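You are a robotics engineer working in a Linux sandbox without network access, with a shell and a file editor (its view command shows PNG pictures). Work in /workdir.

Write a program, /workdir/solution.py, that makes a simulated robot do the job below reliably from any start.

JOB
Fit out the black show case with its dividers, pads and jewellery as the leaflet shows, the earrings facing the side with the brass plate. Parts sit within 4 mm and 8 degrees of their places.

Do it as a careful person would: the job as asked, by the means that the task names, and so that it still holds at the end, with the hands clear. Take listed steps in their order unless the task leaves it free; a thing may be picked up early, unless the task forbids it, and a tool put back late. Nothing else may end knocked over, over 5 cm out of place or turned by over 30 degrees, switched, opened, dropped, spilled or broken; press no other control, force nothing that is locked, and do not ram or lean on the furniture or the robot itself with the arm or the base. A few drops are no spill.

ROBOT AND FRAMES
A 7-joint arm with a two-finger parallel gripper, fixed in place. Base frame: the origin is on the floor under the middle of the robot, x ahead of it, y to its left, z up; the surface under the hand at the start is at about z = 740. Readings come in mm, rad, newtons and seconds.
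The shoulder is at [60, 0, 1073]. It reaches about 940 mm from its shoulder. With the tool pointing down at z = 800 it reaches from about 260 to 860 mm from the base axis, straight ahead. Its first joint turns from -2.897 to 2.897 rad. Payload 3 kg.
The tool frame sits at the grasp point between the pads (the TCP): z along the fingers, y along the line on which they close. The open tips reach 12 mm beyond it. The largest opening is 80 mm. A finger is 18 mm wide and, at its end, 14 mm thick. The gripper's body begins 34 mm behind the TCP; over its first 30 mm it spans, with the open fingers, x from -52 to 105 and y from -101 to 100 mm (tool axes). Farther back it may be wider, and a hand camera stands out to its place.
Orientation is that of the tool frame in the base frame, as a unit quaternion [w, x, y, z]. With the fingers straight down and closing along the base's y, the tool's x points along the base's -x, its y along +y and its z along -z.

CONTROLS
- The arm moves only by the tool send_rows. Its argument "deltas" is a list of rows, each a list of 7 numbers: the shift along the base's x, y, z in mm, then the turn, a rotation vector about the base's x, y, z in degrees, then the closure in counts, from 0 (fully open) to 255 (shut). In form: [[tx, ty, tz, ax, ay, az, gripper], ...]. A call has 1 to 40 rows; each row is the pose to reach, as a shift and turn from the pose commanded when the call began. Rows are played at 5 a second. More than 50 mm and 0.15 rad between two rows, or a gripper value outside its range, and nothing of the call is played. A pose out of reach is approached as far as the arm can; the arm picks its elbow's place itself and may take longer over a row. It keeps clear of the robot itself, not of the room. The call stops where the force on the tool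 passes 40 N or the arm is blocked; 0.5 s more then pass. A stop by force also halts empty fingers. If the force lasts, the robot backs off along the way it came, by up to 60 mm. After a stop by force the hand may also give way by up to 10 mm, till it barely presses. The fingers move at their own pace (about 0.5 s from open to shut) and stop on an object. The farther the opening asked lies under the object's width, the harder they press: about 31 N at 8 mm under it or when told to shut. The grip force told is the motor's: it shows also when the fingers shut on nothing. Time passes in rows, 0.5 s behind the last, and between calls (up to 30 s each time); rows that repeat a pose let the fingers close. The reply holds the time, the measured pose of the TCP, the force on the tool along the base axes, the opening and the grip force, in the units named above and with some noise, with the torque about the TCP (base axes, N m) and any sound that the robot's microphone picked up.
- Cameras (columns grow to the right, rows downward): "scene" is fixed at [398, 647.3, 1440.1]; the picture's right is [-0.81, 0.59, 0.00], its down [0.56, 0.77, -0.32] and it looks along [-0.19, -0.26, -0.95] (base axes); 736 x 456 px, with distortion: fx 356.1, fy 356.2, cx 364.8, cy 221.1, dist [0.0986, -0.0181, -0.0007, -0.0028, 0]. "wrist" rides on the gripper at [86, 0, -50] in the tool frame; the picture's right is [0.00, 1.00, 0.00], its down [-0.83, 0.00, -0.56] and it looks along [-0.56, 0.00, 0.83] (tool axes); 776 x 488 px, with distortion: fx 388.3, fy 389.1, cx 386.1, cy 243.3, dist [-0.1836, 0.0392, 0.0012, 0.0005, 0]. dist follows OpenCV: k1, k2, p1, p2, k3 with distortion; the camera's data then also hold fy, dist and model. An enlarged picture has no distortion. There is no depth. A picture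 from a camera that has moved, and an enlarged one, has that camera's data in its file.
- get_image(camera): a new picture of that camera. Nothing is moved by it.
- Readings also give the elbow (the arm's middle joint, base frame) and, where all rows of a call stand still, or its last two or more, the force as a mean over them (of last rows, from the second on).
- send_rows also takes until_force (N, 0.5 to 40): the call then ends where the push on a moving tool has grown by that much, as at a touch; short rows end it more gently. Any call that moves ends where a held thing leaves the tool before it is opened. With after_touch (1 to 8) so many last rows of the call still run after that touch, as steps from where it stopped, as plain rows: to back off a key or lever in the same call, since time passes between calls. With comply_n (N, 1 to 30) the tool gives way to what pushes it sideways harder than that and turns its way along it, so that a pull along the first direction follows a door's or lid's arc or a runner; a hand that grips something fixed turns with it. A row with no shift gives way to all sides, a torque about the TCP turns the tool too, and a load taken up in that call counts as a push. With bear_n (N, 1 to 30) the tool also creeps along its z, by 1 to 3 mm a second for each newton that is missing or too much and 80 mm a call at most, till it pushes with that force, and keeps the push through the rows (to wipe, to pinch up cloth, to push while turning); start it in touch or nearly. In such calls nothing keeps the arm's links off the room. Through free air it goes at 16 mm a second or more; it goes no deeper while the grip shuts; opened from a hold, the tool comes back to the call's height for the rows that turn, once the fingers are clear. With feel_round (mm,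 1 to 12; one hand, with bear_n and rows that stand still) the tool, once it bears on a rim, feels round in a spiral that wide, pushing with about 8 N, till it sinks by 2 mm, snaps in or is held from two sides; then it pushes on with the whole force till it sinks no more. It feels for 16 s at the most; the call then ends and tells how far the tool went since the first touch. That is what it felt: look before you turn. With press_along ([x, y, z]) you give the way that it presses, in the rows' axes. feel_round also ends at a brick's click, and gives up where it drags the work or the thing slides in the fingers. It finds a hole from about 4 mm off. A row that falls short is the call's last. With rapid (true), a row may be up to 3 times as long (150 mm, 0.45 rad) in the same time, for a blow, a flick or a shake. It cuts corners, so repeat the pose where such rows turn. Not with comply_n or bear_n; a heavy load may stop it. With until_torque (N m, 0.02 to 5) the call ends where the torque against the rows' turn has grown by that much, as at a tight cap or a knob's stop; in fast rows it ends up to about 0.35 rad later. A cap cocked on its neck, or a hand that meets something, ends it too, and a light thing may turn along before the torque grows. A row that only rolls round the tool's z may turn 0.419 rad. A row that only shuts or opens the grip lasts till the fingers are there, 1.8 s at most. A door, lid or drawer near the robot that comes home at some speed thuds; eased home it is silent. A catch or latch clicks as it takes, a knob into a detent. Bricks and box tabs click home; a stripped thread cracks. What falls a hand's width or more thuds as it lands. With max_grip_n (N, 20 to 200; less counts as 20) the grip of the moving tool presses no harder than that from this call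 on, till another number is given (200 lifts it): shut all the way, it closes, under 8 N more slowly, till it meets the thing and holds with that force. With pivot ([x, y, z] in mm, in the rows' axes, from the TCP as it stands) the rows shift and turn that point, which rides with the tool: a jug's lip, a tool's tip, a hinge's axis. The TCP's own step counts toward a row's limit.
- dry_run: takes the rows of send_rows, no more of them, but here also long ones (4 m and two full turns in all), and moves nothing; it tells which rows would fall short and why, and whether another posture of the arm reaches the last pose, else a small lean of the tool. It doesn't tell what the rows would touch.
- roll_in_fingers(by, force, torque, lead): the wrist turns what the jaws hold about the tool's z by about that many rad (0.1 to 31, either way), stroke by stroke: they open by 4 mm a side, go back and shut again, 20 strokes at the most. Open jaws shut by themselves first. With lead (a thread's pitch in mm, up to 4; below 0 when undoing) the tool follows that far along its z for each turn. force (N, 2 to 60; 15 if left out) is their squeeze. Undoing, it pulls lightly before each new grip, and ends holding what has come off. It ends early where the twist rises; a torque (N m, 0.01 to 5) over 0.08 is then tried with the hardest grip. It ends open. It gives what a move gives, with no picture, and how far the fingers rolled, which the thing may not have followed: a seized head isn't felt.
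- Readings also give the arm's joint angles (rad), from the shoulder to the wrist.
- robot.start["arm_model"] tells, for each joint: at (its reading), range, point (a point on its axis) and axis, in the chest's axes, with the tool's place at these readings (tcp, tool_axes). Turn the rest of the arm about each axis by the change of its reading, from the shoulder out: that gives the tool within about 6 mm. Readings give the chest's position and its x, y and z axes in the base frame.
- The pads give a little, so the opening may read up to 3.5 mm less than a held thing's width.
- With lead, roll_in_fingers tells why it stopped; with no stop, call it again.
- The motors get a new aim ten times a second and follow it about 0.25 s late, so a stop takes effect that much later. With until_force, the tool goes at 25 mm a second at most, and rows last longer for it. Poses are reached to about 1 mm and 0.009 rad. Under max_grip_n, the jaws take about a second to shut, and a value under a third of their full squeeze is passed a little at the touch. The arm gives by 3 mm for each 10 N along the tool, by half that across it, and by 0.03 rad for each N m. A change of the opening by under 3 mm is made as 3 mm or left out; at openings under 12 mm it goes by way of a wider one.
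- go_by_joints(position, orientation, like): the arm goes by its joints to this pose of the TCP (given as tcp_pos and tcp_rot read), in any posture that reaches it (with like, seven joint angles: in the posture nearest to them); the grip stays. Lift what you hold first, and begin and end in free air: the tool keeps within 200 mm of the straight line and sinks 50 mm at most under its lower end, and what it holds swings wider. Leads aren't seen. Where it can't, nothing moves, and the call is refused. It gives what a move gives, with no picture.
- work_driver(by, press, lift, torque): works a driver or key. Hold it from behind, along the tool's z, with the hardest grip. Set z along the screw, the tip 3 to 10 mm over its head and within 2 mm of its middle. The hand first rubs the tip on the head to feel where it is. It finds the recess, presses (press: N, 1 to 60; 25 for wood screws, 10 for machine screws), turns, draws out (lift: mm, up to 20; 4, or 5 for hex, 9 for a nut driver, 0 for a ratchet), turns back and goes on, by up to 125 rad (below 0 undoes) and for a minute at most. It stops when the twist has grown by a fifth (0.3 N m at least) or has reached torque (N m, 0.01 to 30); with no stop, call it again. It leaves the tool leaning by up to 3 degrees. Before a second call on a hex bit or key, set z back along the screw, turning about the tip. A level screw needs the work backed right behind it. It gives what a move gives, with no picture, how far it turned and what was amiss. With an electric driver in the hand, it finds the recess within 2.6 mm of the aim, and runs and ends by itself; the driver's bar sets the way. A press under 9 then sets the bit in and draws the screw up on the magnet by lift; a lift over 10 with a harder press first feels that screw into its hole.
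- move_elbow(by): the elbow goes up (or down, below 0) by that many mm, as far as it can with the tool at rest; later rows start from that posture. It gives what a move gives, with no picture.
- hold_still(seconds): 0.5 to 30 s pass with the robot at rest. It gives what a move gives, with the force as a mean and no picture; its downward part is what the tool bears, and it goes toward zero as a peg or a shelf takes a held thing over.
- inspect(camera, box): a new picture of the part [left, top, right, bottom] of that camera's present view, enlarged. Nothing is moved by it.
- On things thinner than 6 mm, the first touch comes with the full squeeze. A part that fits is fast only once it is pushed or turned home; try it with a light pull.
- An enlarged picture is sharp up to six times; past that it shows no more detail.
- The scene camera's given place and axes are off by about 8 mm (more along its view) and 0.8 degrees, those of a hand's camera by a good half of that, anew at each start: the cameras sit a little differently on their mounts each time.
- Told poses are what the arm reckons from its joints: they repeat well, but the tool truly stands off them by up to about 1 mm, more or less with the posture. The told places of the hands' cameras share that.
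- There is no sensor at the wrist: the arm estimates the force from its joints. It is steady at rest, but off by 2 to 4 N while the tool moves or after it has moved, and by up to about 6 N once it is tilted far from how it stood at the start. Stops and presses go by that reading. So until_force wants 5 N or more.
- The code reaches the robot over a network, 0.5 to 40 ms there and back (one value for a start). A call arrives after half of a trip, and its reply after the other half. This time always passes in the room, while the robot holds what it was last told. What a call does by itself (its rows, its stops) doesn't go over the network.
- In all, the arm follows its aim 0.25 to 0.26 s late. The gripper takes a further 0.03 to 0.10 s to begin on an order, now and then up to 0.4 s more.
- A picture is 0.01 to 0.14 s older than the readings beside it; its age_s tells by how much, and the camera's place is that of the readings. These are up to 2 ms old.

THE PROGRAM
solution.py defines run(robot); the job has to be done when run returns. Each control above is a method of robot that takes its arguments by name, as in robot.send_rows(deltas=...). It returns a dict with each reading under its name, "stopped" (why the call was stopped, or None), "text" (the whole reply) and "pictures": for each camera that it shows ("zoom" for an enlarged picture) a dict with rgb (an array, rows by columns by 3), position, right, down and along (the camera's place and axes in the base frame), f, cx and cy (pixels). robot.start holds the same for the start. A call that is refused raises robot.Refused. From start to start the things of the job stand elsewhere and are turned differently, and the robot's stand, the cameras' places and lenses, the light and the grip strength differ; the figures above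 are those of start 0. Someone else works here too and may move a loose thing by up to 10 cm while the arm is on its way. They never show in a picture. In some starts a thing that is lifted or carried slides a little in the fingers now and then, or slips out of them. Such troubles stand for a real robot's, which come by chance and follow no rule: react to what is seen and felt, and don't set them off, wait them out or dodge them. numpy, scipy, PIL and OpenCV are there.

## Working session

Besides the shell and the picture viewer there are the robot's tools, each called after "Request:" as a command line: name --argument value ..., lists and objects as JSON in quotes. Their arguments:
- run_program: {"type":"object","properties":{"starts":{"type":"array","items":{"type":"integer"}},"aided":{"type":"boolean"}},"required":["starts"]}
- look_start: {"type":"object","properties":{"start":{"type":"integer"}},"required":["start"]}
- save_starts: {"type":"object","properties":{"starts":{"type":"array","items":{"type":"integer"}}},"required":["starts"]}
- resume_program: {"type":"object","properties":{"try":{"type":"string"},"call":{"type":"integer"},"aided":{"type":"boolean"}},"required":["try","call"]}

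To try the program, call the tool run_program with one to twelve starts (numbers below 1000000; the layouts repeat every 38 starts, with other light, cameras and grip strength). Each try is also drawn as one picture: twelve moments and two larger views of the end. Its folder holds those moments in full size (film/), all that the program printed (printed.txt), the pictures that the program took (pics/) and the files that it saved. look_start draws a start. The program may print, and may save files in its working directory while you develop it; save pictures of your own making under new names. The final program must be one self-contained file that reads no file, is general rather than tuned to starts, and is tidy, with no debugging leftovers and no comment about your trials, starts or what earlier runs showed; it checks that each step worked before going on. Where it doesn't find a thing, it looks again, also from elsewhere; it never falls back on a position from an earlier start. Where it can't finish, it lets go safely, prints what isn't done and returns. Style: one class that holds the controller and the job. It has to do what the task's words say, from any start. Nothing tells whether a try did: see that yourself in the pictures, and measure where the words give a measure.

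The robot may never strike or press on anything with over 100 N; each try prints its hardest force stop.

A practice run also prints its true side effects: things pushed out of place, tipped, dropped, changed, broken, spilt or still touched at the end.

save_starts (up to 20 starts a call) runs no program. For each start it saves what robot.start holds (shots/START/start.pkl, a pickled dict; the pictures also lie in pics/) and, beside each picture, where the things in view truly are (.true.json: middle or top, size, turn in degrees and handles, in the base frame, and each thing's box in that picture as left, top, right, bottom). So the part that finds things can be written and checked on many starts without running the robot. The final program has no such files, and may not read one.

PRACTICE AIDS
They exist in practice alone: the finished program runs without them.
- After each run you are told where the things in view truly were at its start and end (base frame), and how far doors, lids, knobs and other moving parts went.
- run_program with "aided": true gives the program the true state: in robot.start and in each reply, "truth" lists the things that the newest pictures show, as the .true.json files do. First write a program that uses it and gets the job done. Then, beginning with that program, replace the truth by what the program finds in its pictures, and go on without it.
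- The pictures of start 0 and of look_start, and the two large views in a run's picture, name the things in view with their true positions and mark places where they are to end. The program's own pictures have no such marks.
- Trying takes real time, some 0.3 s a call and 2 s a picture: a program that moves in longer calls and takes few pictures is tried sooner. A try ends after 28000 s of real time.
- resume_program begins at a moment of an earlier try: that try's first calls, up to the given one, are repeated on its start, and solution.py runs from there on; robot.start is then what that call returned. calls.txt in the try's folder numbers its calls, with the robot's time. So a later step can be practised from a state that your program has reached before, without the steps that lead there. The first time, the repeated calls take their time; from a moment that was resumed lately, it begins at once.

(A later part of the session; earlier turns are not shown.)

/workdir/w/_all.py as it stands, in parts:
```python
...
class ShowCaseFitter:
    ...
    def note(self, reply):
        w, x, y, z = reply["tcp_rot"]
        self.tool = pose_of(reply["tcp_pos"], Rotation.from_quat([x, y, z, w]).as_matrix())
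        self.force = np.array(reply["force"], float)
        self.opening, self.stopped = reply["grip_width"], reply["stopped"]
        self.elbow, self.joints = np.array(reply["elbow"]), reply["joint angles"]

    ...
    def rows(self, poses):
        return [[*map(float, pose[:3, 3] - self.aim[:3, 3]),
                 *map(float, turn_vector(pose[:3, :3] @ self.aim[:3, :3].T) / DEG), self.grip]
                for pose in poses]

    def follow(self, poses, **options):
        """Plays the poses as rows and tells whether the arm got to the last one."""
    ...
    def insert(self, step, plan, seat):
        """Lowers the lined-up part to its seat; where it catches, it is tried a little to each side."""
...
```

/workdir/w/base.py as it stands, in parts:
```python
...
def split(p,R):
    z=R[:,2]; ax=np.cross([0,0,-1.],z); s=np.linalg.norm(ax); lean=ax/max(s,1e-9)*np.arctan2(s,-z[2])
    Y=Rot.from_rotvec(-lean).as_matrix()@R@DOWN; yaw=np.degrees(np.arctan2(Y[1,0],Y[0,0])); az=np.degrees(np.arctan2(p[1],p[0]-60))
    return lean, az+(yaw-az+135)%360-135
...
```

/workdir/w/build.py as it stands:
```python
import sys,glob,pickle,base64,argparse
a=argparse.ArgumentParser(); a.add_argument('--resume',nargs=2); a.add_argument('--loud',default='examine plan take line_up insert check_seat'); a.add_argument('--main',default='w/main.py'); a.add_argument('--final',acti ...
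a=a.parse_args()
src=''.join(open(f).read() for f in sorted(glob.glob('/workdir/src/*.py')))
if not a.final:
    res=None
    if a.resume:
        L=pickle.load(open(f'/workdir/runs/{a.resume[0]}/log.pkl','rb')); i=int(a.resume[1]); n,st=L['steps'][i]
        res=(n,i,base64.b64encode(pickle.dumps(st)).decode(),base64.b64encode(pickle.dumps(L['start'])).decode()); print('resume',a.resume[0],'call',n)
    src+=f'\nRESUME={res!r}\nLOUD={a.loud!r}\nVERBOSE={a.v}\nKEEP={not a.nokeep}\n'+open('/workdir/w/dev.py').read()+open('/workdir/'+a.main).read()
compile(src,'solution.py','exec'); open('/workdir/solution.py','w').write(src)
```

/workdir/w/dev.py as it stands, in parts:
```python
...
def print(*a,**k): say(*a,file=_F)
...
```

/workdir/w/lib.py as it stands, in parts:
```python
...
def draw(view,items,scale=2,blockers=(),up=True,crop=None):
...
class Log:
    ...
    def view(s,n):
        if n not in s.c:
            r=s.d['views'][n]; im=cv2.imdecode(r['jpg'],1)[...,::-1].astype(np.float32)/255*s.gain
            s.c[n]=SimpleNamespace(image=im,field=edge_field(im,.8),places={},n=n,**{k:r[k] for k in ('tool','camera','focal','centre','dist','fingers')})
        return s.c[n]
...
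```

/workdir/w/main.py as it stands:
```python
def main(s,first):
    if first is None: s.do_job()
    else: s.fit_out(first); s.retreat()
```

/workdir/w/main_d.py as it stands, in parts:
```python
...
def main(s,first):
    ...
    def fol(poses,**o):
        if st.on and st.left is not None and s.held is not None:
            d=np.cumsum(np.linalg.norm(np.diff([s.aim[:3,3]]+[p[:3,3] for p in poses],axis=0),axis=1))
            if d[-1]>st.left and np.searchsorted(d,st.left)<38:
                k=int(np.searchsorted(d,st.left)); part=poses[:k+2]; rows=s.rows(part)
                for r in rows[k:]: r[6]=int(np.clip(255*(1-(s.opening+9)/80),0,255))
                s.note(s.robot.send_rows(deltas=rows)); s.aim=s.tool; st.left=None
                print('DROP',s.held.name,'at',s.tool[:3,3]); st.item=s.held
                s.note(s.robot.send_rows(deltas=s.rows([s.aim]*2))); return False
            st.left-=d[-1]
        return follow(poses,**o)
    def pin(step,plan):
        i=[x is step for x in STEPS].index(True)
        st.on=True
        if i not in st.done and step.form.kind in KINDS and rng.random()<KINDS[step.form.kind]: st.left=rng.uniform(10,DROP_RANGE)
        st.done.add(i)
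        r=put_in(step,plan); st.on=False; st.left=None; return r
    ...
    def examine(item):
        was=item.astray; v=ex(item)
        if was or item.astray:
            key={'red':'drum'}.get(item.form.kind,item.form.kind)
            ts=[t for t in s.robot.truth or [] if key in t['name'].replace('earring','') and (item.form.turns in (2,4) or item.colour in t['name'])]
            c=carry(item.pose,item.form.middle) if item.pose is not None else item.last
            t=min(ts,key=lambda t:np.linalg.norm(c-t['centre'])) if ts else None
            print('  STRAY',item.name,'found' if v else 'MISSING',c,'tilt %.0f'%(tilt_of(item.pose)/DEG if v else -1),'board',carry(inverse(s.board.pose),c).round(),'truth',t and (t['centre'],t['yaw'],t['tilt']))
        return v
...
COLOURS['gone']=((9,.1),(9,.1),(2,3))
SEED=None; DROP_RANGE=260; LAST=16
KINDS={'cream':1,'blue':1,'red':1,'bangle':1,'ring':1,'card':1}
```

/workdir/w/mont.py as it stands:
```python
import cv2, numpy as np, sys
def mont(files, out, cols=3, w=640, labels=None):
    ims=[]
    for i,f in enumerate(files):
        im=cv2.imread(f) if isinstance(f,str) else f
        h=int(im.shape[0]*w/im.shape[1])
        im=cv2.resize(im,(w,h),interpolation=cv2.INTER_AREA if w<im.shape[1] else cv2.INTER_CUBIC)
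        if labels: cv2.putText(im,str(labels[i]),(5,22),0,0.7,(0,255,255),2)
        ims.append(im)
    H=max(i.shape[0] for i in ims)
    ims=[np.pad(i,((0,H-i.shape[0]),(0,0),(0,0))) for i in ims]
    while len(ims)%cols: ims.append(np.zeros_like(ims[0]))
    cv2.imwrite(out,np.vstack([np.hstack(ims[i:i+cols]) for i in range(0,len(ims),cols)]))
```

```bash
cd /workdir; python - <<'E'
s=open('w/main_d.py').read()
a=s.index("            d=np.cumsum"); b=s.index("        return follow(poses,**o)")
s=s[:a]+'''            if len(poses)>st.left:
                k=int(st.left); part=poses[:k+2]; rows=s.rows(part)
                for r in rows[k:]: r[6]=int(np.clip(255*(1-(s.opening+9)/80),0,255))
                s.note(s.robot.send_rows(deltas=rows)); s.aim=s.tool; st.left=None
                print('DROP',s.held.name,'row',k,'at',s.tool[:3,3],'call',s.robot.n); st.item=s.held
                s.note(s.robot.send_rows(deltas=s.rows([s.aim]*2))); return False
            st.left-=len(poses)
'''+s[b:]
s=s.replace("st.left=rng.uniform(10,DROP_RANGE)","st.left=rng.integers(*DROP_ROWS)")
s=s.replace("key={'red':'drum'}.get(item.form.kind,item.form.kind)","key={'red':'drum'}.get(item.form.kind,item.form.kind)")
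s=s.replace("'truth',t and (t['centre'],t['yaw'],t['tilt']))","'truth',t and (t['centre'],t['yaw'],t['tilt'],t['foot_top_z']))")
s=s[:s.index("SEED=None")]+"SEED=None; DROP_ROWS=(4,14); LAST=3\nKINDS={'long':1,'short':1}\n"
open('w/main_d.py','w').write(s)
E
python w/build.py --main w/main_d.py --loud "examine plan take check_seat bring_nearer"
```

```text
(no output)
```

Request:
run_program --starts '[266,270,274,278,282,286,290,294]' --aided true

```text
start 266: the program ran to its end; ended at 258 s after 169 calls; force stops 0; side effects: none; picture: runs/024_start266/film.png
truly, at the start (base frame, mm): black show case middle [608.0, 396.0, 764.0], turned -45.0 degrees; long divider middle [509.0, 297.0, 765.0], turned -45.0 degrees; short divider middle [484.0, 272.0, 765.0], turned -45.0 degrees; short divider middle [460.0, 247.0, 765.0], turned -45.0 degrees; cream slotted pad middle [521.0, 602.0, 758.0], turned 150.0 degrees; pink earring card middle [899.0, 170.0, 785.0], turned -45.0 degrees; cream slotted pad middle [421.0, 647.0, 758.0], turned -45.0 degrees; black earring card middle [778.0, 291.0, 785.0], turned -45.0 degrees; cream slotted pad middle [395.0, 517.0, 758.0], turned 76.0 degrees; teal earring card middle [839.0, 230.0, 785.0], turned -45.0 degrees; blue finger pad middle [296.0, 607.0, 770.0], turned 56.0 degrees; gold band ring middle [375.0, 712.0, 753.0], turned -167.0 degrees; narrow gold bangle middle [309.0, 392.0, 755.0], turned 88.0 degrees; blue finger pad middle [704.0, 209.0, 770.0], turned -45.0 degrees; silver band ring middle [443.0, 209.0, 744.0], turned 143.0 degrees; narrow silver bangle middle [630.0, 153.0, 755.0], turned -112.0 degrees
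truly, at the end (base frame, mm): black show case middle [608.0, 396.0, 764.0], turned -45.0 degrees; long divider middle [608.0, 396.0, 766.0], turned -45.0 degrees; short divider middle [637.0, 368.0, 766.0], turned -135.0 degrees; short divider middle [502.0, 306.0, 763.0], turned -60.0 degrees; cream slotted pad middle [521.0, 602.0, 758.0], turned 150.0 degrees; pink earring card middle [898.0, 170.0, 785.0], turned -45.0 degrees; cream slotted pad middle [421.0, 647.0, 758.0], turned -45.0 degrees; black earring card middle [778.0, 290.0, 785.0], turned -45.0 degrees; cream slotted pad middle [395.0, 517.0, 758.0], turned 76.0 degrees; teal earring card middle [838.0, 230.0, 785.0], turned -45.0 degrees; blue finger pad middle [296.0, 607.0, 770.0], turned 56.0 degrees; gold band ring middle [375.0, 712.0, 753.0], turned -167.0 degrees; narrow gold bangle middle [309.0, 392.0, 755.0], turned 88.0 degrees; blue finger pad middle [704.0, 209.0, 770.0], turned -45.0 degrees; silver band ring middle [443.0, 209.0, 744.0], turned 143.0 degrees; narrow silver bangle middle [630.0, 153.0, 755.0], turned -112.0 degrees
FAILED short pale wood
seated 2 real 355

start 270: the program ran to its end; ended at 718 s after 380 calls; force stops 1, the hardest at 40 N; side effects: none; picture: runs/024_start270/film.png
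truly, at the start (base frame, mm): black show case middle [608.0, 325.0, 764.0], turned -45.0 degrees; long divider middle [509.0, 226.0, 765.0], turned -45.0 degrees; short divider middle [484.0, 202.0, 765.0], turned -45.0 degrees; short divider middle [460.0, 177.0, 765.0], turned -45.0 degrees; cream slotted pad middle [515.0, 535.0, 758.0], turned -33.0 degrees; pink earring card middle [899.0, 100.0, 785.0], turned -45.0 degrees; cream slotted pad middle [438.0, 631.0, 758.0], turned -67.0 degrees; black earring card middle [778.0, 220.0, 785.0], turned -45.0 degrees; cream slotted pad middle [400.0, 391.0, 758.0], turned 40.0 degrees; teal earring card middle [839.0, 160.0, 785.0], turned -45.0 degrees; blue finger pad middle [263.0, 430.0, 770.0], turned 28.0 degrees; gold band ring middle [320.0, 571.0, 753.0], turned -8.0 degrees; narrow gold bangle middle [324.0, 261.0, 753.0], turned -24.0 degrees; blue finger pad middle [869.0, 6.0, 770.0], turned 108.0 degrees; silver band ring middle [680.0, 163.0, 753.0], turned -128.0 degrees; narrow silver bangle middle [619.0, -34.0, 753.0], turned -63.0 degrees
truly, at the end (base frame, mm): black show case middle [608.0, 325.0, 764.0], turned -45.0 degrees; long divider middle [608.0, 325.0, 766.0], turned -45.0 degrees; short divider middle [636.0, 297.0, 766.0], turned -135.0 degrees; short divider middle [497.0, 275.0, 775.0], turned -80.0 degrees; cream slotted pad middle [515.0, 535.0, 758.0], turned -33.0 degrees; pink earring card middle [898.0, 99.0, 785.0], turned -45.0 degrees; cream slotted pad middle [438.0, 631.0, 758.0], turned -67.0 degrees; black earring card middle [778.0, 220.0, 785.0], turned -45.0 degrees; cream slotted pad middle [400.0, 391.0, 758.0], turned 40.0 degrees; teal earring card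 middle [838.0, 159.0, 785.0], turned -45.0 degrees; blue finger pad middle [263.0, 430.0, 770.0], turned 28.0 degrees; gold band ring middle [320.0, 571.0, 753.0], turned -8.0 degrees; narrow gold bangle middle [324.0, 261.0, 752.0], turned -24.0 degrees; blue finger pad middle [869.0, 6.0, 770.0], turned 108.0 degrees; silver band ring middle [680.0, 163.0, 753.0], turned -128.0 degrees; narrow silver bangle middle [619.0, -34.0, 752.0], turned -63.0 degrees
FAILED short pale wood
seated 2 real 814

start 274: the program ran to its end; ended at 624 s after 281 calls; force stops 0; side effects: none; picture: runs/024_start274/film.png
truly, at the start (base frame, mm): black show case middle [491.0, 366.0, 764.0], turned -45.0 degrees; long divider middle [392.0, 268.0, 765.0], turned -45.0 degrees; short divider middle [367.0, 243.0, 765.0], turned -45.0 degrees; short divider middle [342.0, 219.0, 765.0], turned -45.0 degrees; cream slotted pad middle [397.0, 568.0, 758.0], turned 118.0 degrees; pink earring card middle [781.0, 139.0, 785.0], turned -45.0 degrees; cream slotted pad middle [305.0, 618.0, 758.0], turned -45.0 degrees; black earring card middle [661.0, 260.0, 785.0], turned -45.0 degrees; cream slotted pad middle [304.0, 463.0, 758.0], turned -45.0 degrees; teal earring card middle [721.0, 200.0, 785.0], turned -45.0 degrees; blue finger pad middle [132.0, 466.0, 770.0], turned 101.0 degrees; gold band ring middle [157.0, 601.0, 753.0], turned -24.0 degrees; narrow gold bangle middle [169.0, 335.0, 752.0], turned 104.0 degrees; blue finger pad middle [586.0, 179.0, 770.0], turned -45.0 degrees; silver band ring middle [441.0, 109.0, 753.0], turned 95.0 degrees; narrow silver bangle middle [520.0, 2.0, 755.0], turned -65.0 degrees
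truly, at the end (base frame, mm): black show case middle [491.0, 366.0, 764.0], turned -45.0 degrees; long divider middle [426.0, 302.0, 760.0], turned -45.0 degrees; short divider middle [402.0, 294.0, 751.0], turned -46.0 degrees; short divider middle [342.0, 219.0, 765.0], turned -45.0 degrees; cream slotted pad middle [397.0, 568.0, 758.0], turned 118.0 degrees; pink earring card middle [781.0, 139.0, 785.0], turned -45.0 degrees; cream slotted pad middle [305.0, 618.0, 758.0], turned -45.0 degrees; black earring card middle [661.0, 260.0, 785.0], turned -45.0 degrees; cream slotted pad middle [304.0, 463.0, 758.0], turned -45.0 degrees; teal earring card middle [721.0, 200.0, 785.0], turned -45.0 degrees; blue finger pad middle [132.0, 466.0, 770.0], turned 101.0 degrees; gold band ring middle [157.0, 601.0, 753.0], turned -24.0 degrees; narrow gold bangle middle [169.0, 335.0, 752.0], turned 104.0 degrees; blue finger pad middle [586.0, 179.0, 770.0], turned -45.0 degrees; silver band ring middle [441.0, 109.0, 753.0], turned 95.0 degrees; narrow silver bangle middle [520.0, 2.0, 755.0], turned -65.0 degrees
FAILED long pale wood
FAILED short pale wood
FAILED short pale wood
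seated 0 real 882

start 278: the program ran to its end; ended at 251 s after 169 calls; force stops 0; side effects: none; picture: runs/024_start278/film.png
truly, at the start (base frame, mm): black show case middle [515.0, 341.0, 764.0], turned -48.0 degrees; long divider middle [411.0, 247.0, 765.0], turned -48.0 degrees; short divider middle [385.0, 224.0, 765.0], turned -48.0 degrees; short divider middle [359.0, 200.0, 765.0], turned -48.0 degrees; cream slotted pad middle [415.0, 520.0, 758.0], turned -48.0 degrees; pink earring card middle [793.0, 100.0, 785.0], turned -48.0 degrees; cream slotted pad middle [340.0, 624.0, 758.0], turned 5.0 degrees; black earring card middle [680.0, 226.0, 785.0], turned -48.0 degrees; cream slotted pad middle [313.0, 472.0, 758.0], turned -88.0 degrees; teal earring card middle [737.0, 163.0, 785.0], turned -48.0 degrees; blue finger pad middle [172.0, 565.0, 770.0], turned 80.0 degrees; gold band ring middle [259.0, 304.0, 753.0], turned -47.0 degrees; narrow gold bangle middle [126.0, 449.0, 755.0], turned -102.0 degrees; blue finger pad middle [601.0, 149.0, 770.0], turned -48.0 degrees; silver band ring middle [458.0, 141.0, 753.0], turned 163.0 degrees; narrow silver bangle middle [584.0, -37.0, 755.0], turned -141.0 degrees
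truly, at the end (base frame, mm): black show case middle [515.0, 341.0, 764.0], turned -48.0 degrees; long divider middle [515.0, 341.0, 766.0], turned -48.0 degrees; short divider middle [478.0, 285.0, 777.0], turned -89.0 degrees; short divider middle [382.0, 281.0, 763.0], turned -60.0 degrees; cream slotted pad middle [415.0, 520.0, 758.0], turned -48.0 degrees; pink earring card middle [793.0, 100.0, 785.0], turned -48.0 degrees; cream slotted pad middle [340.0, 624.0, 758.0], turned 5.0 degrees; black earring card middle [680.0, 226.0, 785.0], turned -48.0 degrees; cream slotted pad middle [313.0, 472.0, 758.0], turned -88.0 degrees; teal earring card middle [736.0, 163.0, 785.0], turned -48.0 degrees; blue finger pad middle [172.0, 565.0, 770.0], turned 80.0 degrees; gold band ring middle [259.0, 304.0, 753.0], turned -47.0 degrees; narrow gold bangle middle [126.0, 449.0, 755.0], turned -102.0 degrees; blue finger pad middle [601.0, 149.0, 770.0], turned -48.0 degrees; silver band ring middle [458.0, 141.0, 753.0], turned 163.0 degrees; narrow silver bangle middle [584.0, -37.0, 755.0], turned -141.0 degrees
FAILED short pale wood
FAILED short pale wood
seated 1 real 346

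start 282: the program ran to its end; ended at 272 s after 186 calls; force stops 0; side effects: none; picture: runs/024_start282/film.png
truly, at the start (base frame, mm): black show case middle [531.0, 387.0, 764.0], turned -44.0 degrees; long divider middle [434.0, 286.0, 765.0], turned -44.0 degrees; short divider middle [410.0, 261.0, 765.0], turned -44.0 degrees; short divider middle [386.0, 235.0, 765.0], turned -44.0 degrees; cream slotted pad middle [406.0, 706.0, 754.0], turned -147.0 degrees; pink earring card middle [826.0, 167.0, 785.0], turned -44.0 degrees; cream slotted pad middle [339.0, 634.0, 758.0], turned -44.0 degrees; black earring card middle [704.0, 284.0, 785.0], turned -44.0 degrees; cream slotted pad middle [342.0, 478.0, 758.0], turned -44.0 degrees; teal earring card middle [765.0, 225.0, 785.0], turned -44.0 degrees; blue finger pad middle [263.0, 555.0, 770.0], turned -44.0 degrees; gold band ring middle [154.0, 548.0, 753.0], turned 18.0 degrees; narrow gold bangle middle [255.0, 438.0, 755.0], turned -25.0 degrees; blue finger pad middle [603.0, 86.0, 770.0], turned 32.0 degrees; silver band ring middle [451.0, 139.0, 753.0], turned -4.0 degrees; narrow silver bangle middle [786.0, 41.0, 754.0], turned -101.0 degrees
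truly, at the end (base frame, mm): black show case middle [531.0, 387.0, 764.0], turned -44.0 degrees; long divider middle [531.0, 387.0, 766.0], turned -44.0 degrees; short divider middle [503.0, 414.0, 766.0], turned -134.0 degrees; short divider middle [392.0, 240.0, 763.0], turned -52.0 degrees; cream slotted pad middle [406.0, 706.0, 754.0], turned -147.0 degrees; pink earring card middle [826.0, 166.0, 785.0], turned -44.0 degrees; cream slotted pad middle [339.0, 634.0, 758.0], turned -44.0 degrees; black earring card middle [703.0, 284.0, 785.0], turned -44.0 degrees; cream slotted pad middle [342.0, 478.0, 758.0], turned -44.0 degrees; teal earring card middle [765.0, 225.0, 785.0], turned -44.0 degrees; blue finger pad middle [263.0, 555.0, 770.0], turned -44.0 degrees; gold band ring middle [154.0, 548.0, 753.0], turned 18.0 degrees; narrow gold bangle middle [255.0, 438.0, 755.0], turned -25.0 degrees; blue finger pad middle [603.0, 86.0, 770.0], turned 32.0 degrees; silver band ring middle [451.0, 139.0, 753.0], turned -4.0 degrees; narrow silver bangle middle [787.0, 41.0, 754.0], turned -101.0 degrees
FAILED short pale wood
seated 2 real 364

start 286: the program ran to its end; ended at 272 s after 175 calls; force stops 0; side effects: none; picture: runs/024_start286/film.png
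truly, at the start (base frame, mm): black show case middle [572.0, 372.0, 764.0], turned -47.0 degrees; long divider middle [470.0, 276.0, 765.0], turned -47.0 degrees; short divider middle [444.0, 252.0, 765.0], turned -47.0 degrees; short divider middle [419.0, 228.0, 765.0], turned -47.0 degrees; cream slotted pad middle [467.0, 548.0, 758.0], turned -47.0 degrees; pink earring card middle [856.0, 138.0, 785.0], turned -47.0 degrees; cream slotted pad middle [369.0, 648.0, 758.0], turned 141.0 degrees; black earring card middle [739.0, 262.0, 785.0], turned -47.0 degrees; cream slotted pad middle [387.0, 473.0, 758.0], turned -47.0 degrees; teal earring card middle [797.0, 200.0, 785.0], turned -47.0 degrees; blue finger pad middle [283.0, 581.0, 770.0], turned -1.0 degrees; gold band ring middle [499.0, 148.0, 753.0], turned -131.0 degrees; narrow gold bangle middle [317.0, 403.0, 755.0], turned -98.0 degrees; blue finger pad middle [701.0, 153.0, 770.0], turned 3.0 degrees; silver band ring middle [594.0, 131.0, 753.0], turned -29.0 degrees; narrow silver bangle middle [646.0, -23.0, 755.0], turned 112.0 degrees
truly, at the end (base frame, mm): black show case middle [572.0, 372.0, 764.0], turned -47.0 degrees; long divider middle [572.0, 372.0, 766.0], turned -47.0 degrees; short divider middle [489.0, 269.0, 763.0], turned -63.0 degrees; short divider middle [446.0, 300.0, 763.0], turned -63.0 degrees; cream slotted pad middle [467.0, 548.0, 758.0], turned -47.0 degrees; pink earring card middle [855.0, 138.0, 785.0], turned -47.0 degrees; cream slotted pad middle [369.0, 648.0, 758.0], turned 141.0 degrees; black earring card middle [739.0, 261.0, 785.0], turned -47.0 degrees; cream slotted pad middle [387.0, 473.0, 758.0], turned -47.0 degrees; teal earring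 card middle [797.0, 200.0, 785.0], turned -47.0 degrees; blue finger pad middle [283.0, 581.0, 770.0], turned -1.0 degrees; gold band ring middle [499.0, 148.0, 753.0], turned -131.0 degrees; narrow gold bangle middle [317.0, 403.0, 755.0], turned -98.0 degrees; blue finger pad middle [701.0, 153.0, 770.0], turned 3.0 degrees; silver band ring middle [594.0, 131.0, 753.0], turned -29.0 degrees; narrow silver bangle middle [646.0, -23.0, 755.0], turned 112.0 degrees
FAILED short pale wood
FAILED short pale wood
seated 1 real 389

start 290: the program ran to its end; ended at 288 s after 173 calls; force stops 0; side effects: none; picture: runs/024_start290/film.png
truly, at the start (base frame, mm): black show case middle [555.0, -54.0, 764.0], turned -88.0 degrees; long divider middle [415.0, -58.0, 765.0], turned -88.0 degrees; short divider middle [380.0, -59.0, 765.0], turned -88.0 degrees; short divider middle [346.0, -60.0, 765.0], turned -88.0 degrees; cream slotted pad middle [585.0, 157.0, 758.0], turned -65.0 degrees; pink earring card middle [612.0, -417.0, 785.0], turned -88.0 degrees; cream slotted pad middle [597.0, 277.0, 758.0], turned -8.0 degrees; black earring card middle [607.0, -247.0, 785.0], turned -88.0 degrees; cream slotted pad middle [484.0, 144.0, 758.0], turned -88.0 degrees; teal earring card middle [610.0, -332.0, 785.0], turned -88.0 degrees; blue finger pad middle [413.0, 330.0, 770.0], turned 150.0 degrees; gold band ring middle [428.0, 206.0, 753.0], turned -6.0 degrees; narrow gold bangle middle [311.0, 146.0, 754.0], turned -93.0 degrees; blue finger pad middle [496.0, -256.0, 770.0], turned -88.0 degrees; silver band ring middle [333.0, -372.0, 753.0], turned 89.0 degrees; narrow silver bangle middle [339.0, -297.0, 755.0], turned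 169.0 degrees
truly, at the end (base frame, mm): black show case middle [555.0, -54.0, 764.0], turned -88.0 degrees; long divider middle [547.0, -54.0, 781.0], turned -88.0 degrees; short divider middle [396.0, 91.0, 760.0], turned -88.0 degrees; short divider middle [430.0, -52.0, 762.0], turned -104.0 degrees; cream slotted pad middle [585.0, 157.0, 758.0], turned -65.0 degrees; pink earring card middle [612.0, -417.0, 785.0], turned -88.0 degrees; cream slotted pad middle [597.0, 277.0, 758.0], turned -8.0 degrees; black earring card middle [607.0, -247.0, 785.0], turned -88.0 degrees; cream slotted pad middle [484.0, 144.0, 758.0], turned -88.0 degrees; teal earring card middle [609.0, -332.0, 785.0], turned -88.0 degrees; blue finger pad middle [413.0, 330.0, 770.0], turned 150.0 degrees; gold band ring middle [428.0, 206.0, 753.0], turned -6.0 degrees; narrow gold bangle middle [311.0, 146.0, 754.0], turned -93.0 degrees; blue finger pad middle [496.0, -256.0, 770.0], turned -88.0 degrees; silver band ring middle [333.0, -372.0, 753.0], turned 89.0 degrees; narrow silver bangle middle [339.0, -297.0, 755.0], turned 169.0 degrees
FAILED long pale wood
FAILED short pale wood
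FAILED short pale wood
seated 0 real 398

start 294: the program ran to its end; ended at 274 s after 190 calls; force stops 0; side effects: none; picture: runs/024_start294/film.png
truly, at the start (base frame, mm): black show case middle [503.0, 352.0, 764.0], turned -45.0 degrees; long divider middle [405.0, 252.0, 765.0], turned -45.0 degrees; short divider middle [380.0, 228.0, 765.0], turned -45.0 degrees; short divider middle [355.0, 203.0, 765.0], turned -45.0 degrees; cream slotted pad middle [370.0, 511.0, 758.0], turned -54.0 degrees; pink earring card middle [794.0, 126.0, 785.0], turned -45.0 degrees; cream slotted pad middle [316.0, 602.0, 758.0], turned -45.0 degrees; black earring card middle [674.0, 246.0, 785.0], turned -45.0 degrees; cream slotted pad middle [281.0, 423.0, 758.0], turned -150.0 degrees; teal earring card middle [734.0, 186.0, 785.0], turned -45.0 degrees; blue finger pad middle [168.0, 556.0, 770.0], turned -155.0 degrees; gold band ring middle [262.0, 291.0, 753.0], turned 151.0 degrees; narrow gold bangle middle [152.0, 410.0, 755.0], turned 37.0 degrees; blue finger pad middle [591.0, 126.0, 770.0], turned 16.0 degrees; silver band ring middle [479.0, 134.0, 753.0], turned 67.0 degrees; narrow silver bangle middle [696.0, 90.0, 755.0], turned 150.0 degrees
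truly, at the end (base frame, mm): black show case middle [503.0, 352.0, 764.0], turned -45.0 degrees; long divider middle [504.0, 352.0, 766.0], turned -45.0 degrees; short divider middle [476.0, 380.0, 766.0], turned -135.0 degrees; short divider middle [425.0, 237.0, 763.0], turned -58.0 degrees; cream slotted pad middle [370.0, 511.0, 758.0], turned -54.0 degrees; pink earring card middle [794.0, 126.0, 785.0], turned -45.0 degrees; cream slotted pad middle [316.0, 602.0, 758.0], turned -45.0 degrees; black earring card middle [674.0, 246.0, 785.0], turned -45.0 degrees; cream slotted pad middle [281.0, 423.0, 758.0], turned -150.0 degrees; teal earring card middle [734.0, 186.0, 785.0], turned -45.0 degrees; blue finger pad middle [168.0, 556.0, 770.0], turned -155.0 degrees; gold band ring middle [262.0, 291.0, 753.0], turned 151.0 degrees; narrow gold bangle middle [152.0, 410.0, 755.0], turned 37.0 degrees; blue finger pad middle [591.0, 126.0, 770.0], turned 16.0 degrees; silver band ring middle [479.0, 134.0, 753.0], turned 67.0 degrees; narrow silver bangle middle [696.0, 90.0, 755.0], turned 150.0 degrees
FAILED short pale wood
seated 2 real 373
```

```bash
cd /workdir; grep -h 'DROP\|STRAY\|FAILED\|force' runs/024_*/dev.txt | cut -c1-210; cat > /tmp/t.py <<'E'
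import sys,glob; sys.path.insert(0,'/workdir/w')
from lib import *
ims=[];lab=[]
for r in sorted(glob.glob('/workdir/runs/024_*/log.pkl')):
    L=Log(r.split('/')[-2]); n=len(L.d['views'])-1; im=draw(L.view(n),[],1); ims.append(np.ascontiguousarray(im[60:420,130:650])); lab.append(r[23:26])
mont(ims,'/workdir/w/m.png',3,520,lab)
E
OMP_NUM_THREADS=1 python /tmp/t.py
```

```text
DROP pale wood long row 4 at [546.1 260.  789.4] call 44
  STRAY pale wood long found [509.45 297.72 764.1 ] tilt 1 board [ -1. -74.  25.] truth ([509.0, 297.0, 765.0], -45.0, 0, [754.0, 776.0])
DROP pale wood short row 6 at [519.7 326.1 830.5] call 91
  STRAY pale wood short found [501.65 305.95 761.79] tilt 82 board [-12. -74.  23.] truth ([503.0, 307.0, 763.0], -60.0, 90, [761.0, 765.0])
  STRAY pale wood short found [503.48 306.93 761.81] tilt 89 board [-11. -72.  23.] truth ([503.0, 307.0, 763.0], -60.0, 90, [761.0, 765.0])
FAILED short pale wood
DROP pale wood short row 2 at [500.1 295.8 827.3] call 123
  STRAY pale wood short found [483.83 273.15 764.06] tilt 11 board [  -1. -109.   25.] truth ([484.0, 273.0, 765.0], -44.0, 10, [754.0, 776.0])
DROP pale wood long row 1 at [571.3 214.2 828.8] call 45
  STRAY pale wood long found [510.22 226.25 765.12] tilt 1 board [  0. -74.  25.] truth ([510.0, 226.0, 765.0], -45.0, 0, [754.0, 776.0])
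DROP pale wood short row 8 at [537.  285.2 833.2] call 98
  STRAY pale wood short found [503.11 273.05 775.  ] tilt 75 board [-38. -46.  35.] truth ([502.0, 274.0, 776.0], -84.0, 100, [761.0, 791.0])
  STRAY pale wood short found [503.23 273.   774.68] tilt 82 board [-38. -46.  35.] truth ([502.0, 274.0, 776.0], -84.0, 100, [761.0, 791.0])
FAILED short pale wood
  STRAY pale wood short found [486.85 202.93 764.87] tilt 11 board [   0. -107.   25.] truth ([486.0, 203.0, 765.0], -44.0, 10, [754.0, 776.0])
DROP pale wood short row 0 at [495.4 190.9 827.3] call 141
  STRAY pale wood short found [487.86 203.81 764.91] tilt 1 board [   0. -106.   25.] truth ([487.0, 204.0, 765.0], -44.0, 0, [754.0, 776.0])
  STRAY pale wood short found [488.27 203.7  764.84] tilt 1 board [   1. -106.   25.] truth ([487.0, 204.0, 765.0], -44.0, 0, [754.0, 776.0])
  STRAY pale wood short found [488.13 203.89 764.77] tilt 2 board [   0. -106.   25.] truth ([487.0, 204.0, 765.0], -44.0, 0, [754.0, 776.0])
  STRAY pale wood short found [488.31 203.73 764.71] tilt 1 board [   1. -106.   25.] truth ([487.0, 204.0, 765.0], -44.0, 0, [754.0, 776.0])
  STRAY pale wood short found [488.02 203.8  764.8 ] tilt 1 board [   0. -106.   25.] truth ([487.0, 204.0, 765.0], -44.0, 0, [754.0, 776.0])
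   ! call 252 stopped in row 9: the force on the tool passed its limit at 40 N (the readings are from after the stop); the commanded pose is now the measured one F [-0.4, -1.3, -0.8] open 16.0 at [498.3, 193.2,
  STRAY pale wood short found [487.47 203.02 765.05] tilt 4 board [   1. -107.   25.] truth ([487.0, 203.0, 765.0], -44.0, 3, [754.0, 776.0])
  STRAY pale wood short found [487.29 202.84 764.73] tilt 7 board [   1. -107.   25.] truth ([487.0, 203.0, 765.0], -44.0, 6, [754.0, 776.0])
  STRAY pale wood short found [487.15 202.92 764.73] tilt 10 board [   0. -107.   25.] truth ([486.0, 203.0, 765.0], -44.0, 9, [754.0, 776.0])
  STRAY pale wood short found [487.37 202.5  764.96] tilt 11 board [   1. -107.   25.] truth ([486.0, 203.0, 765.0], -44.0, 10, [754.0, 776.0])
DROP pale wood long row 3 at [503.3 305.  834.3] call 48
  STRAY pale wood long found [413.35 293.85 786.76] tilt 117 board [ -4. -42.  47.] truth ([426.0, 302.0, 760.0], -45.0, 8, [749.0, 771.0])
  STRAY pale wood long MISSING [428.98 291.35 774.58] tilt -1 board [  9. -32.  35.] truth ([426.0, 302.0, 760.0], -45.0, 8, [749.0, 771.0])
FAILED long pale wood
  STRAY pale wood short found [367.13 243.5  765.04] tilt 2 board [  -1. -110.   26.] truth ([367.0, 243.0, 765.0], -45.0, 0, [754.0, 776.0])
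DROP pale wood short row 6 at [416.1 307.9 830.9] call 199
  STRAY pale wood short found [403.61 291.86 751.58] tilt 93 board [ -9. -50.  12.] truth ([402.0, 294.0, 751.0], -46.0, 90, [749.0, 753.0])
  STRAY pale wood short found [403.86 291.65 751.64] tilt 94 board [ -9. -50.  12.] truth ([402.0, 294.0, 751.0], -46.0, 90, [749.0, 753.0])
FAILED short pale wood
  STRAY pale wood short MISSING [249.55 262.19 763.02] tilt -1 board [ -97. -180.   24.] truth ([342.0, 219.0, 765.0], -45.0, 0, [754.0, 776.0])
FAILED short pale wood
DROP pale wood long row 1 at [472.4 232.8 828.8] call 48
  STRAY pale wood long found [413.2  247.69 764.68] tilt 1 board [  0. -74.  25.] truth ([412.0, 248.0, 765.0], -48.0, 0, [754.0, 776.0])
DROP pale wood short row 8 at [442.4 304.6 833.2] call 110
  STRAY pale wood short found [383.51 282.52 763.41] tilt 74 board [-45. -72.  23.] truth ([385.0, 284.0, 763.0], -61.0, 90, [761.0, 765.0])
  STRAY pale wood short found [385.96 283.24 762.41] tilt 91 board [-44. -70.  22.] truth ([385.0, 284.0, 763.0], -61.0, 90, [761.0, 765.0])
FAILED short pale wood
DROP pale wood short row 8 at [479.2 267.3 833.9] call 143
  STRAY pale wood short found [382.72 280.31 762.06] tilt 91 board [-44. -74.  22.] truth ([382.0, 281.0, 763.0], -60.0, 90, [761.0, 765.0])
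  STRAY pale wood short found [382.57 280.33 762.25] tilt 91 board [-44. -75.  22.] truth ([382.0, 281.0, 763.0], -60.0, 90, [761.0, 765.0])
FAILED short pale wood
DROP pale wood long row 0 at [472.4 248.9 824.5] call 45
  STRAY pale wood long found [434.98 285.6  764.14] tilt 1 board [ -0. -74.  26.] truth ([435.0, 286.0, 765.0], -44.0, 0, [754.0, 776.0])
DROP pale wood short row 1 at [405.2 240.4 825.8] call 107
  STRAY pale wood short found [410.92 261.09 763.95] tilt 1 board [  -0. -109.   25.] truth ([411.0, 261.0, 765.0], -44.0, 0, [754.0, 776.0])
DROP pale wood short row 3 at [435.5 256.1 827.7] call 160
  STRAY pale wood short found [391.92 239.25 761.86] tilt 90 board [   1. -138.   23.] truth ([392.0, 240.0, 763.0], -52.0, 90, [761.0, 765.0])
  STRAY pale wood short found [392.09 239.5  761.82] tilt 91 board [   1. -137.   23.] truth ([392.0, 240.0, 763.0], -52.0, 90, [761.0, 765.0])
FAILED short pale wood
DROP pale wood long row 4 at [504.6 238.3 788.9] call 44
  STRAY pale wood long found [470.06 276.58 764.16] tilt 1 board [ -0. -75.  25.] truth ([470.0, 276.0, 765.0], -46.0, 0, [754.0, 776.0])
DROP pale wood short row 8 at [497.5 333.8 832.4] call 106
  STRAY pale wood short found [446.88 301.37 761.41] tilt 90 board [-34. -74.  22.] truth ([447.0, 302.0, 763.0], -63.0, 90, [761.0, 765.0])
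  STRAY pale wood short found [446.91 301.35 761.38] tilt 90 board [-34. -74.  22.] truth ([447.0, 302.0, 763.0], -63.0, 90, [761.0, 765.0])
FAILED short pale wood
  STRAY pale wood short found [443.15 251.57 764.04] tilt 12 board [  -0. -111.   25.] truth ([443.0, 251.0, 765.0], -47.0, 10, [754.0, 776.0])
DROP pale wood short row 7 at [524.9 289.6 832.8] call 152
  STRAY pale wood short found [446.28 300.36 761.38] tilt 91 board [-34. -75.  22.] truth ([446.0, 300.0, 763.0], -63.0, 90, [761.0, 765.0])
  STRAY pale wood short found [446.22 300.28 761.46] tilt 91 board [-34. -76.  22.] truth ([446.0, 300.0, 763.0], -63.0, 90, [761.0, 765.0])
FAILED short pale wood
DROP pale wood long row 7 at [ 557.1 -106.1  836.8] call 45
  STRAY pale wood long found [552.91 -56.93 769.5 ] tilt 121 board [ 3. 62. 30.] truth ([547.0, -54.0, 781.0], -88.0, 90, [779.0, 783.0])
  STRAY pale wood long found [554.26 -55.56 766.96] tilt 119 board [ 2. 64. 27.] truth ([547.0, -54.0, 781.0], -88.0, 90, [779.0, 783.0])
FAILED long pale wood
DROP pale wood short row 6 at [434.  -47.5 831.7] call 80
  STRAY pale wood short found [553.6  -92.17 767.68] tilt 100 board [38. 62. 28.] truth ([430.0, -52.0, 762.0], -104.0, 109, [749.0, 776.0])
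  STRAY pale wood short found [552.06 -92.85 773.16] tilt 71 board [39. 60. 33.] truth ([430.0, -52.0, 762.0], -104.0, 109, [749.0, 776.0])
FAILED short pale wood
FAILED short pale wood
DROP pale wood long row 1 at [460.8 235.6 826.5] call 49
  STRAY pale wood long found [405.73 252.91 763.92] tilt 1 board [  0. -74.  25.] truth ([405.0, 252.0, 765.0], -45.0, 0, [754.0, 776.0])
DROP pale wood short row 0 at [366.9 192.3 824.3] call 108
  STRAY pale wood short found [381.35 229.05 764.  ] tilt 2 board [  -0. -108.   25.] truth ([381.0, 229.0, 765.0], -44.0, 0, [754.0, 776.0])
DROP pale wood short row 8 at [470.3 272.8 831.9] call 164
  STRAY pale wood short found [425.77 236.71 761.33] tilt 90 board [ 26. -71.  22.] truth ([425.0, 237.0, 763.0], -58.0, 90, [761.0, 765.0])
  STRAY pale wood short found [425.65 236.54 761.09] tilt 90 board [ 26. -72.  22.] truth ([425.0, 237.0, 763.0], -58.0, 90, [761.0, 765.0])
FAILED short pale wood
```

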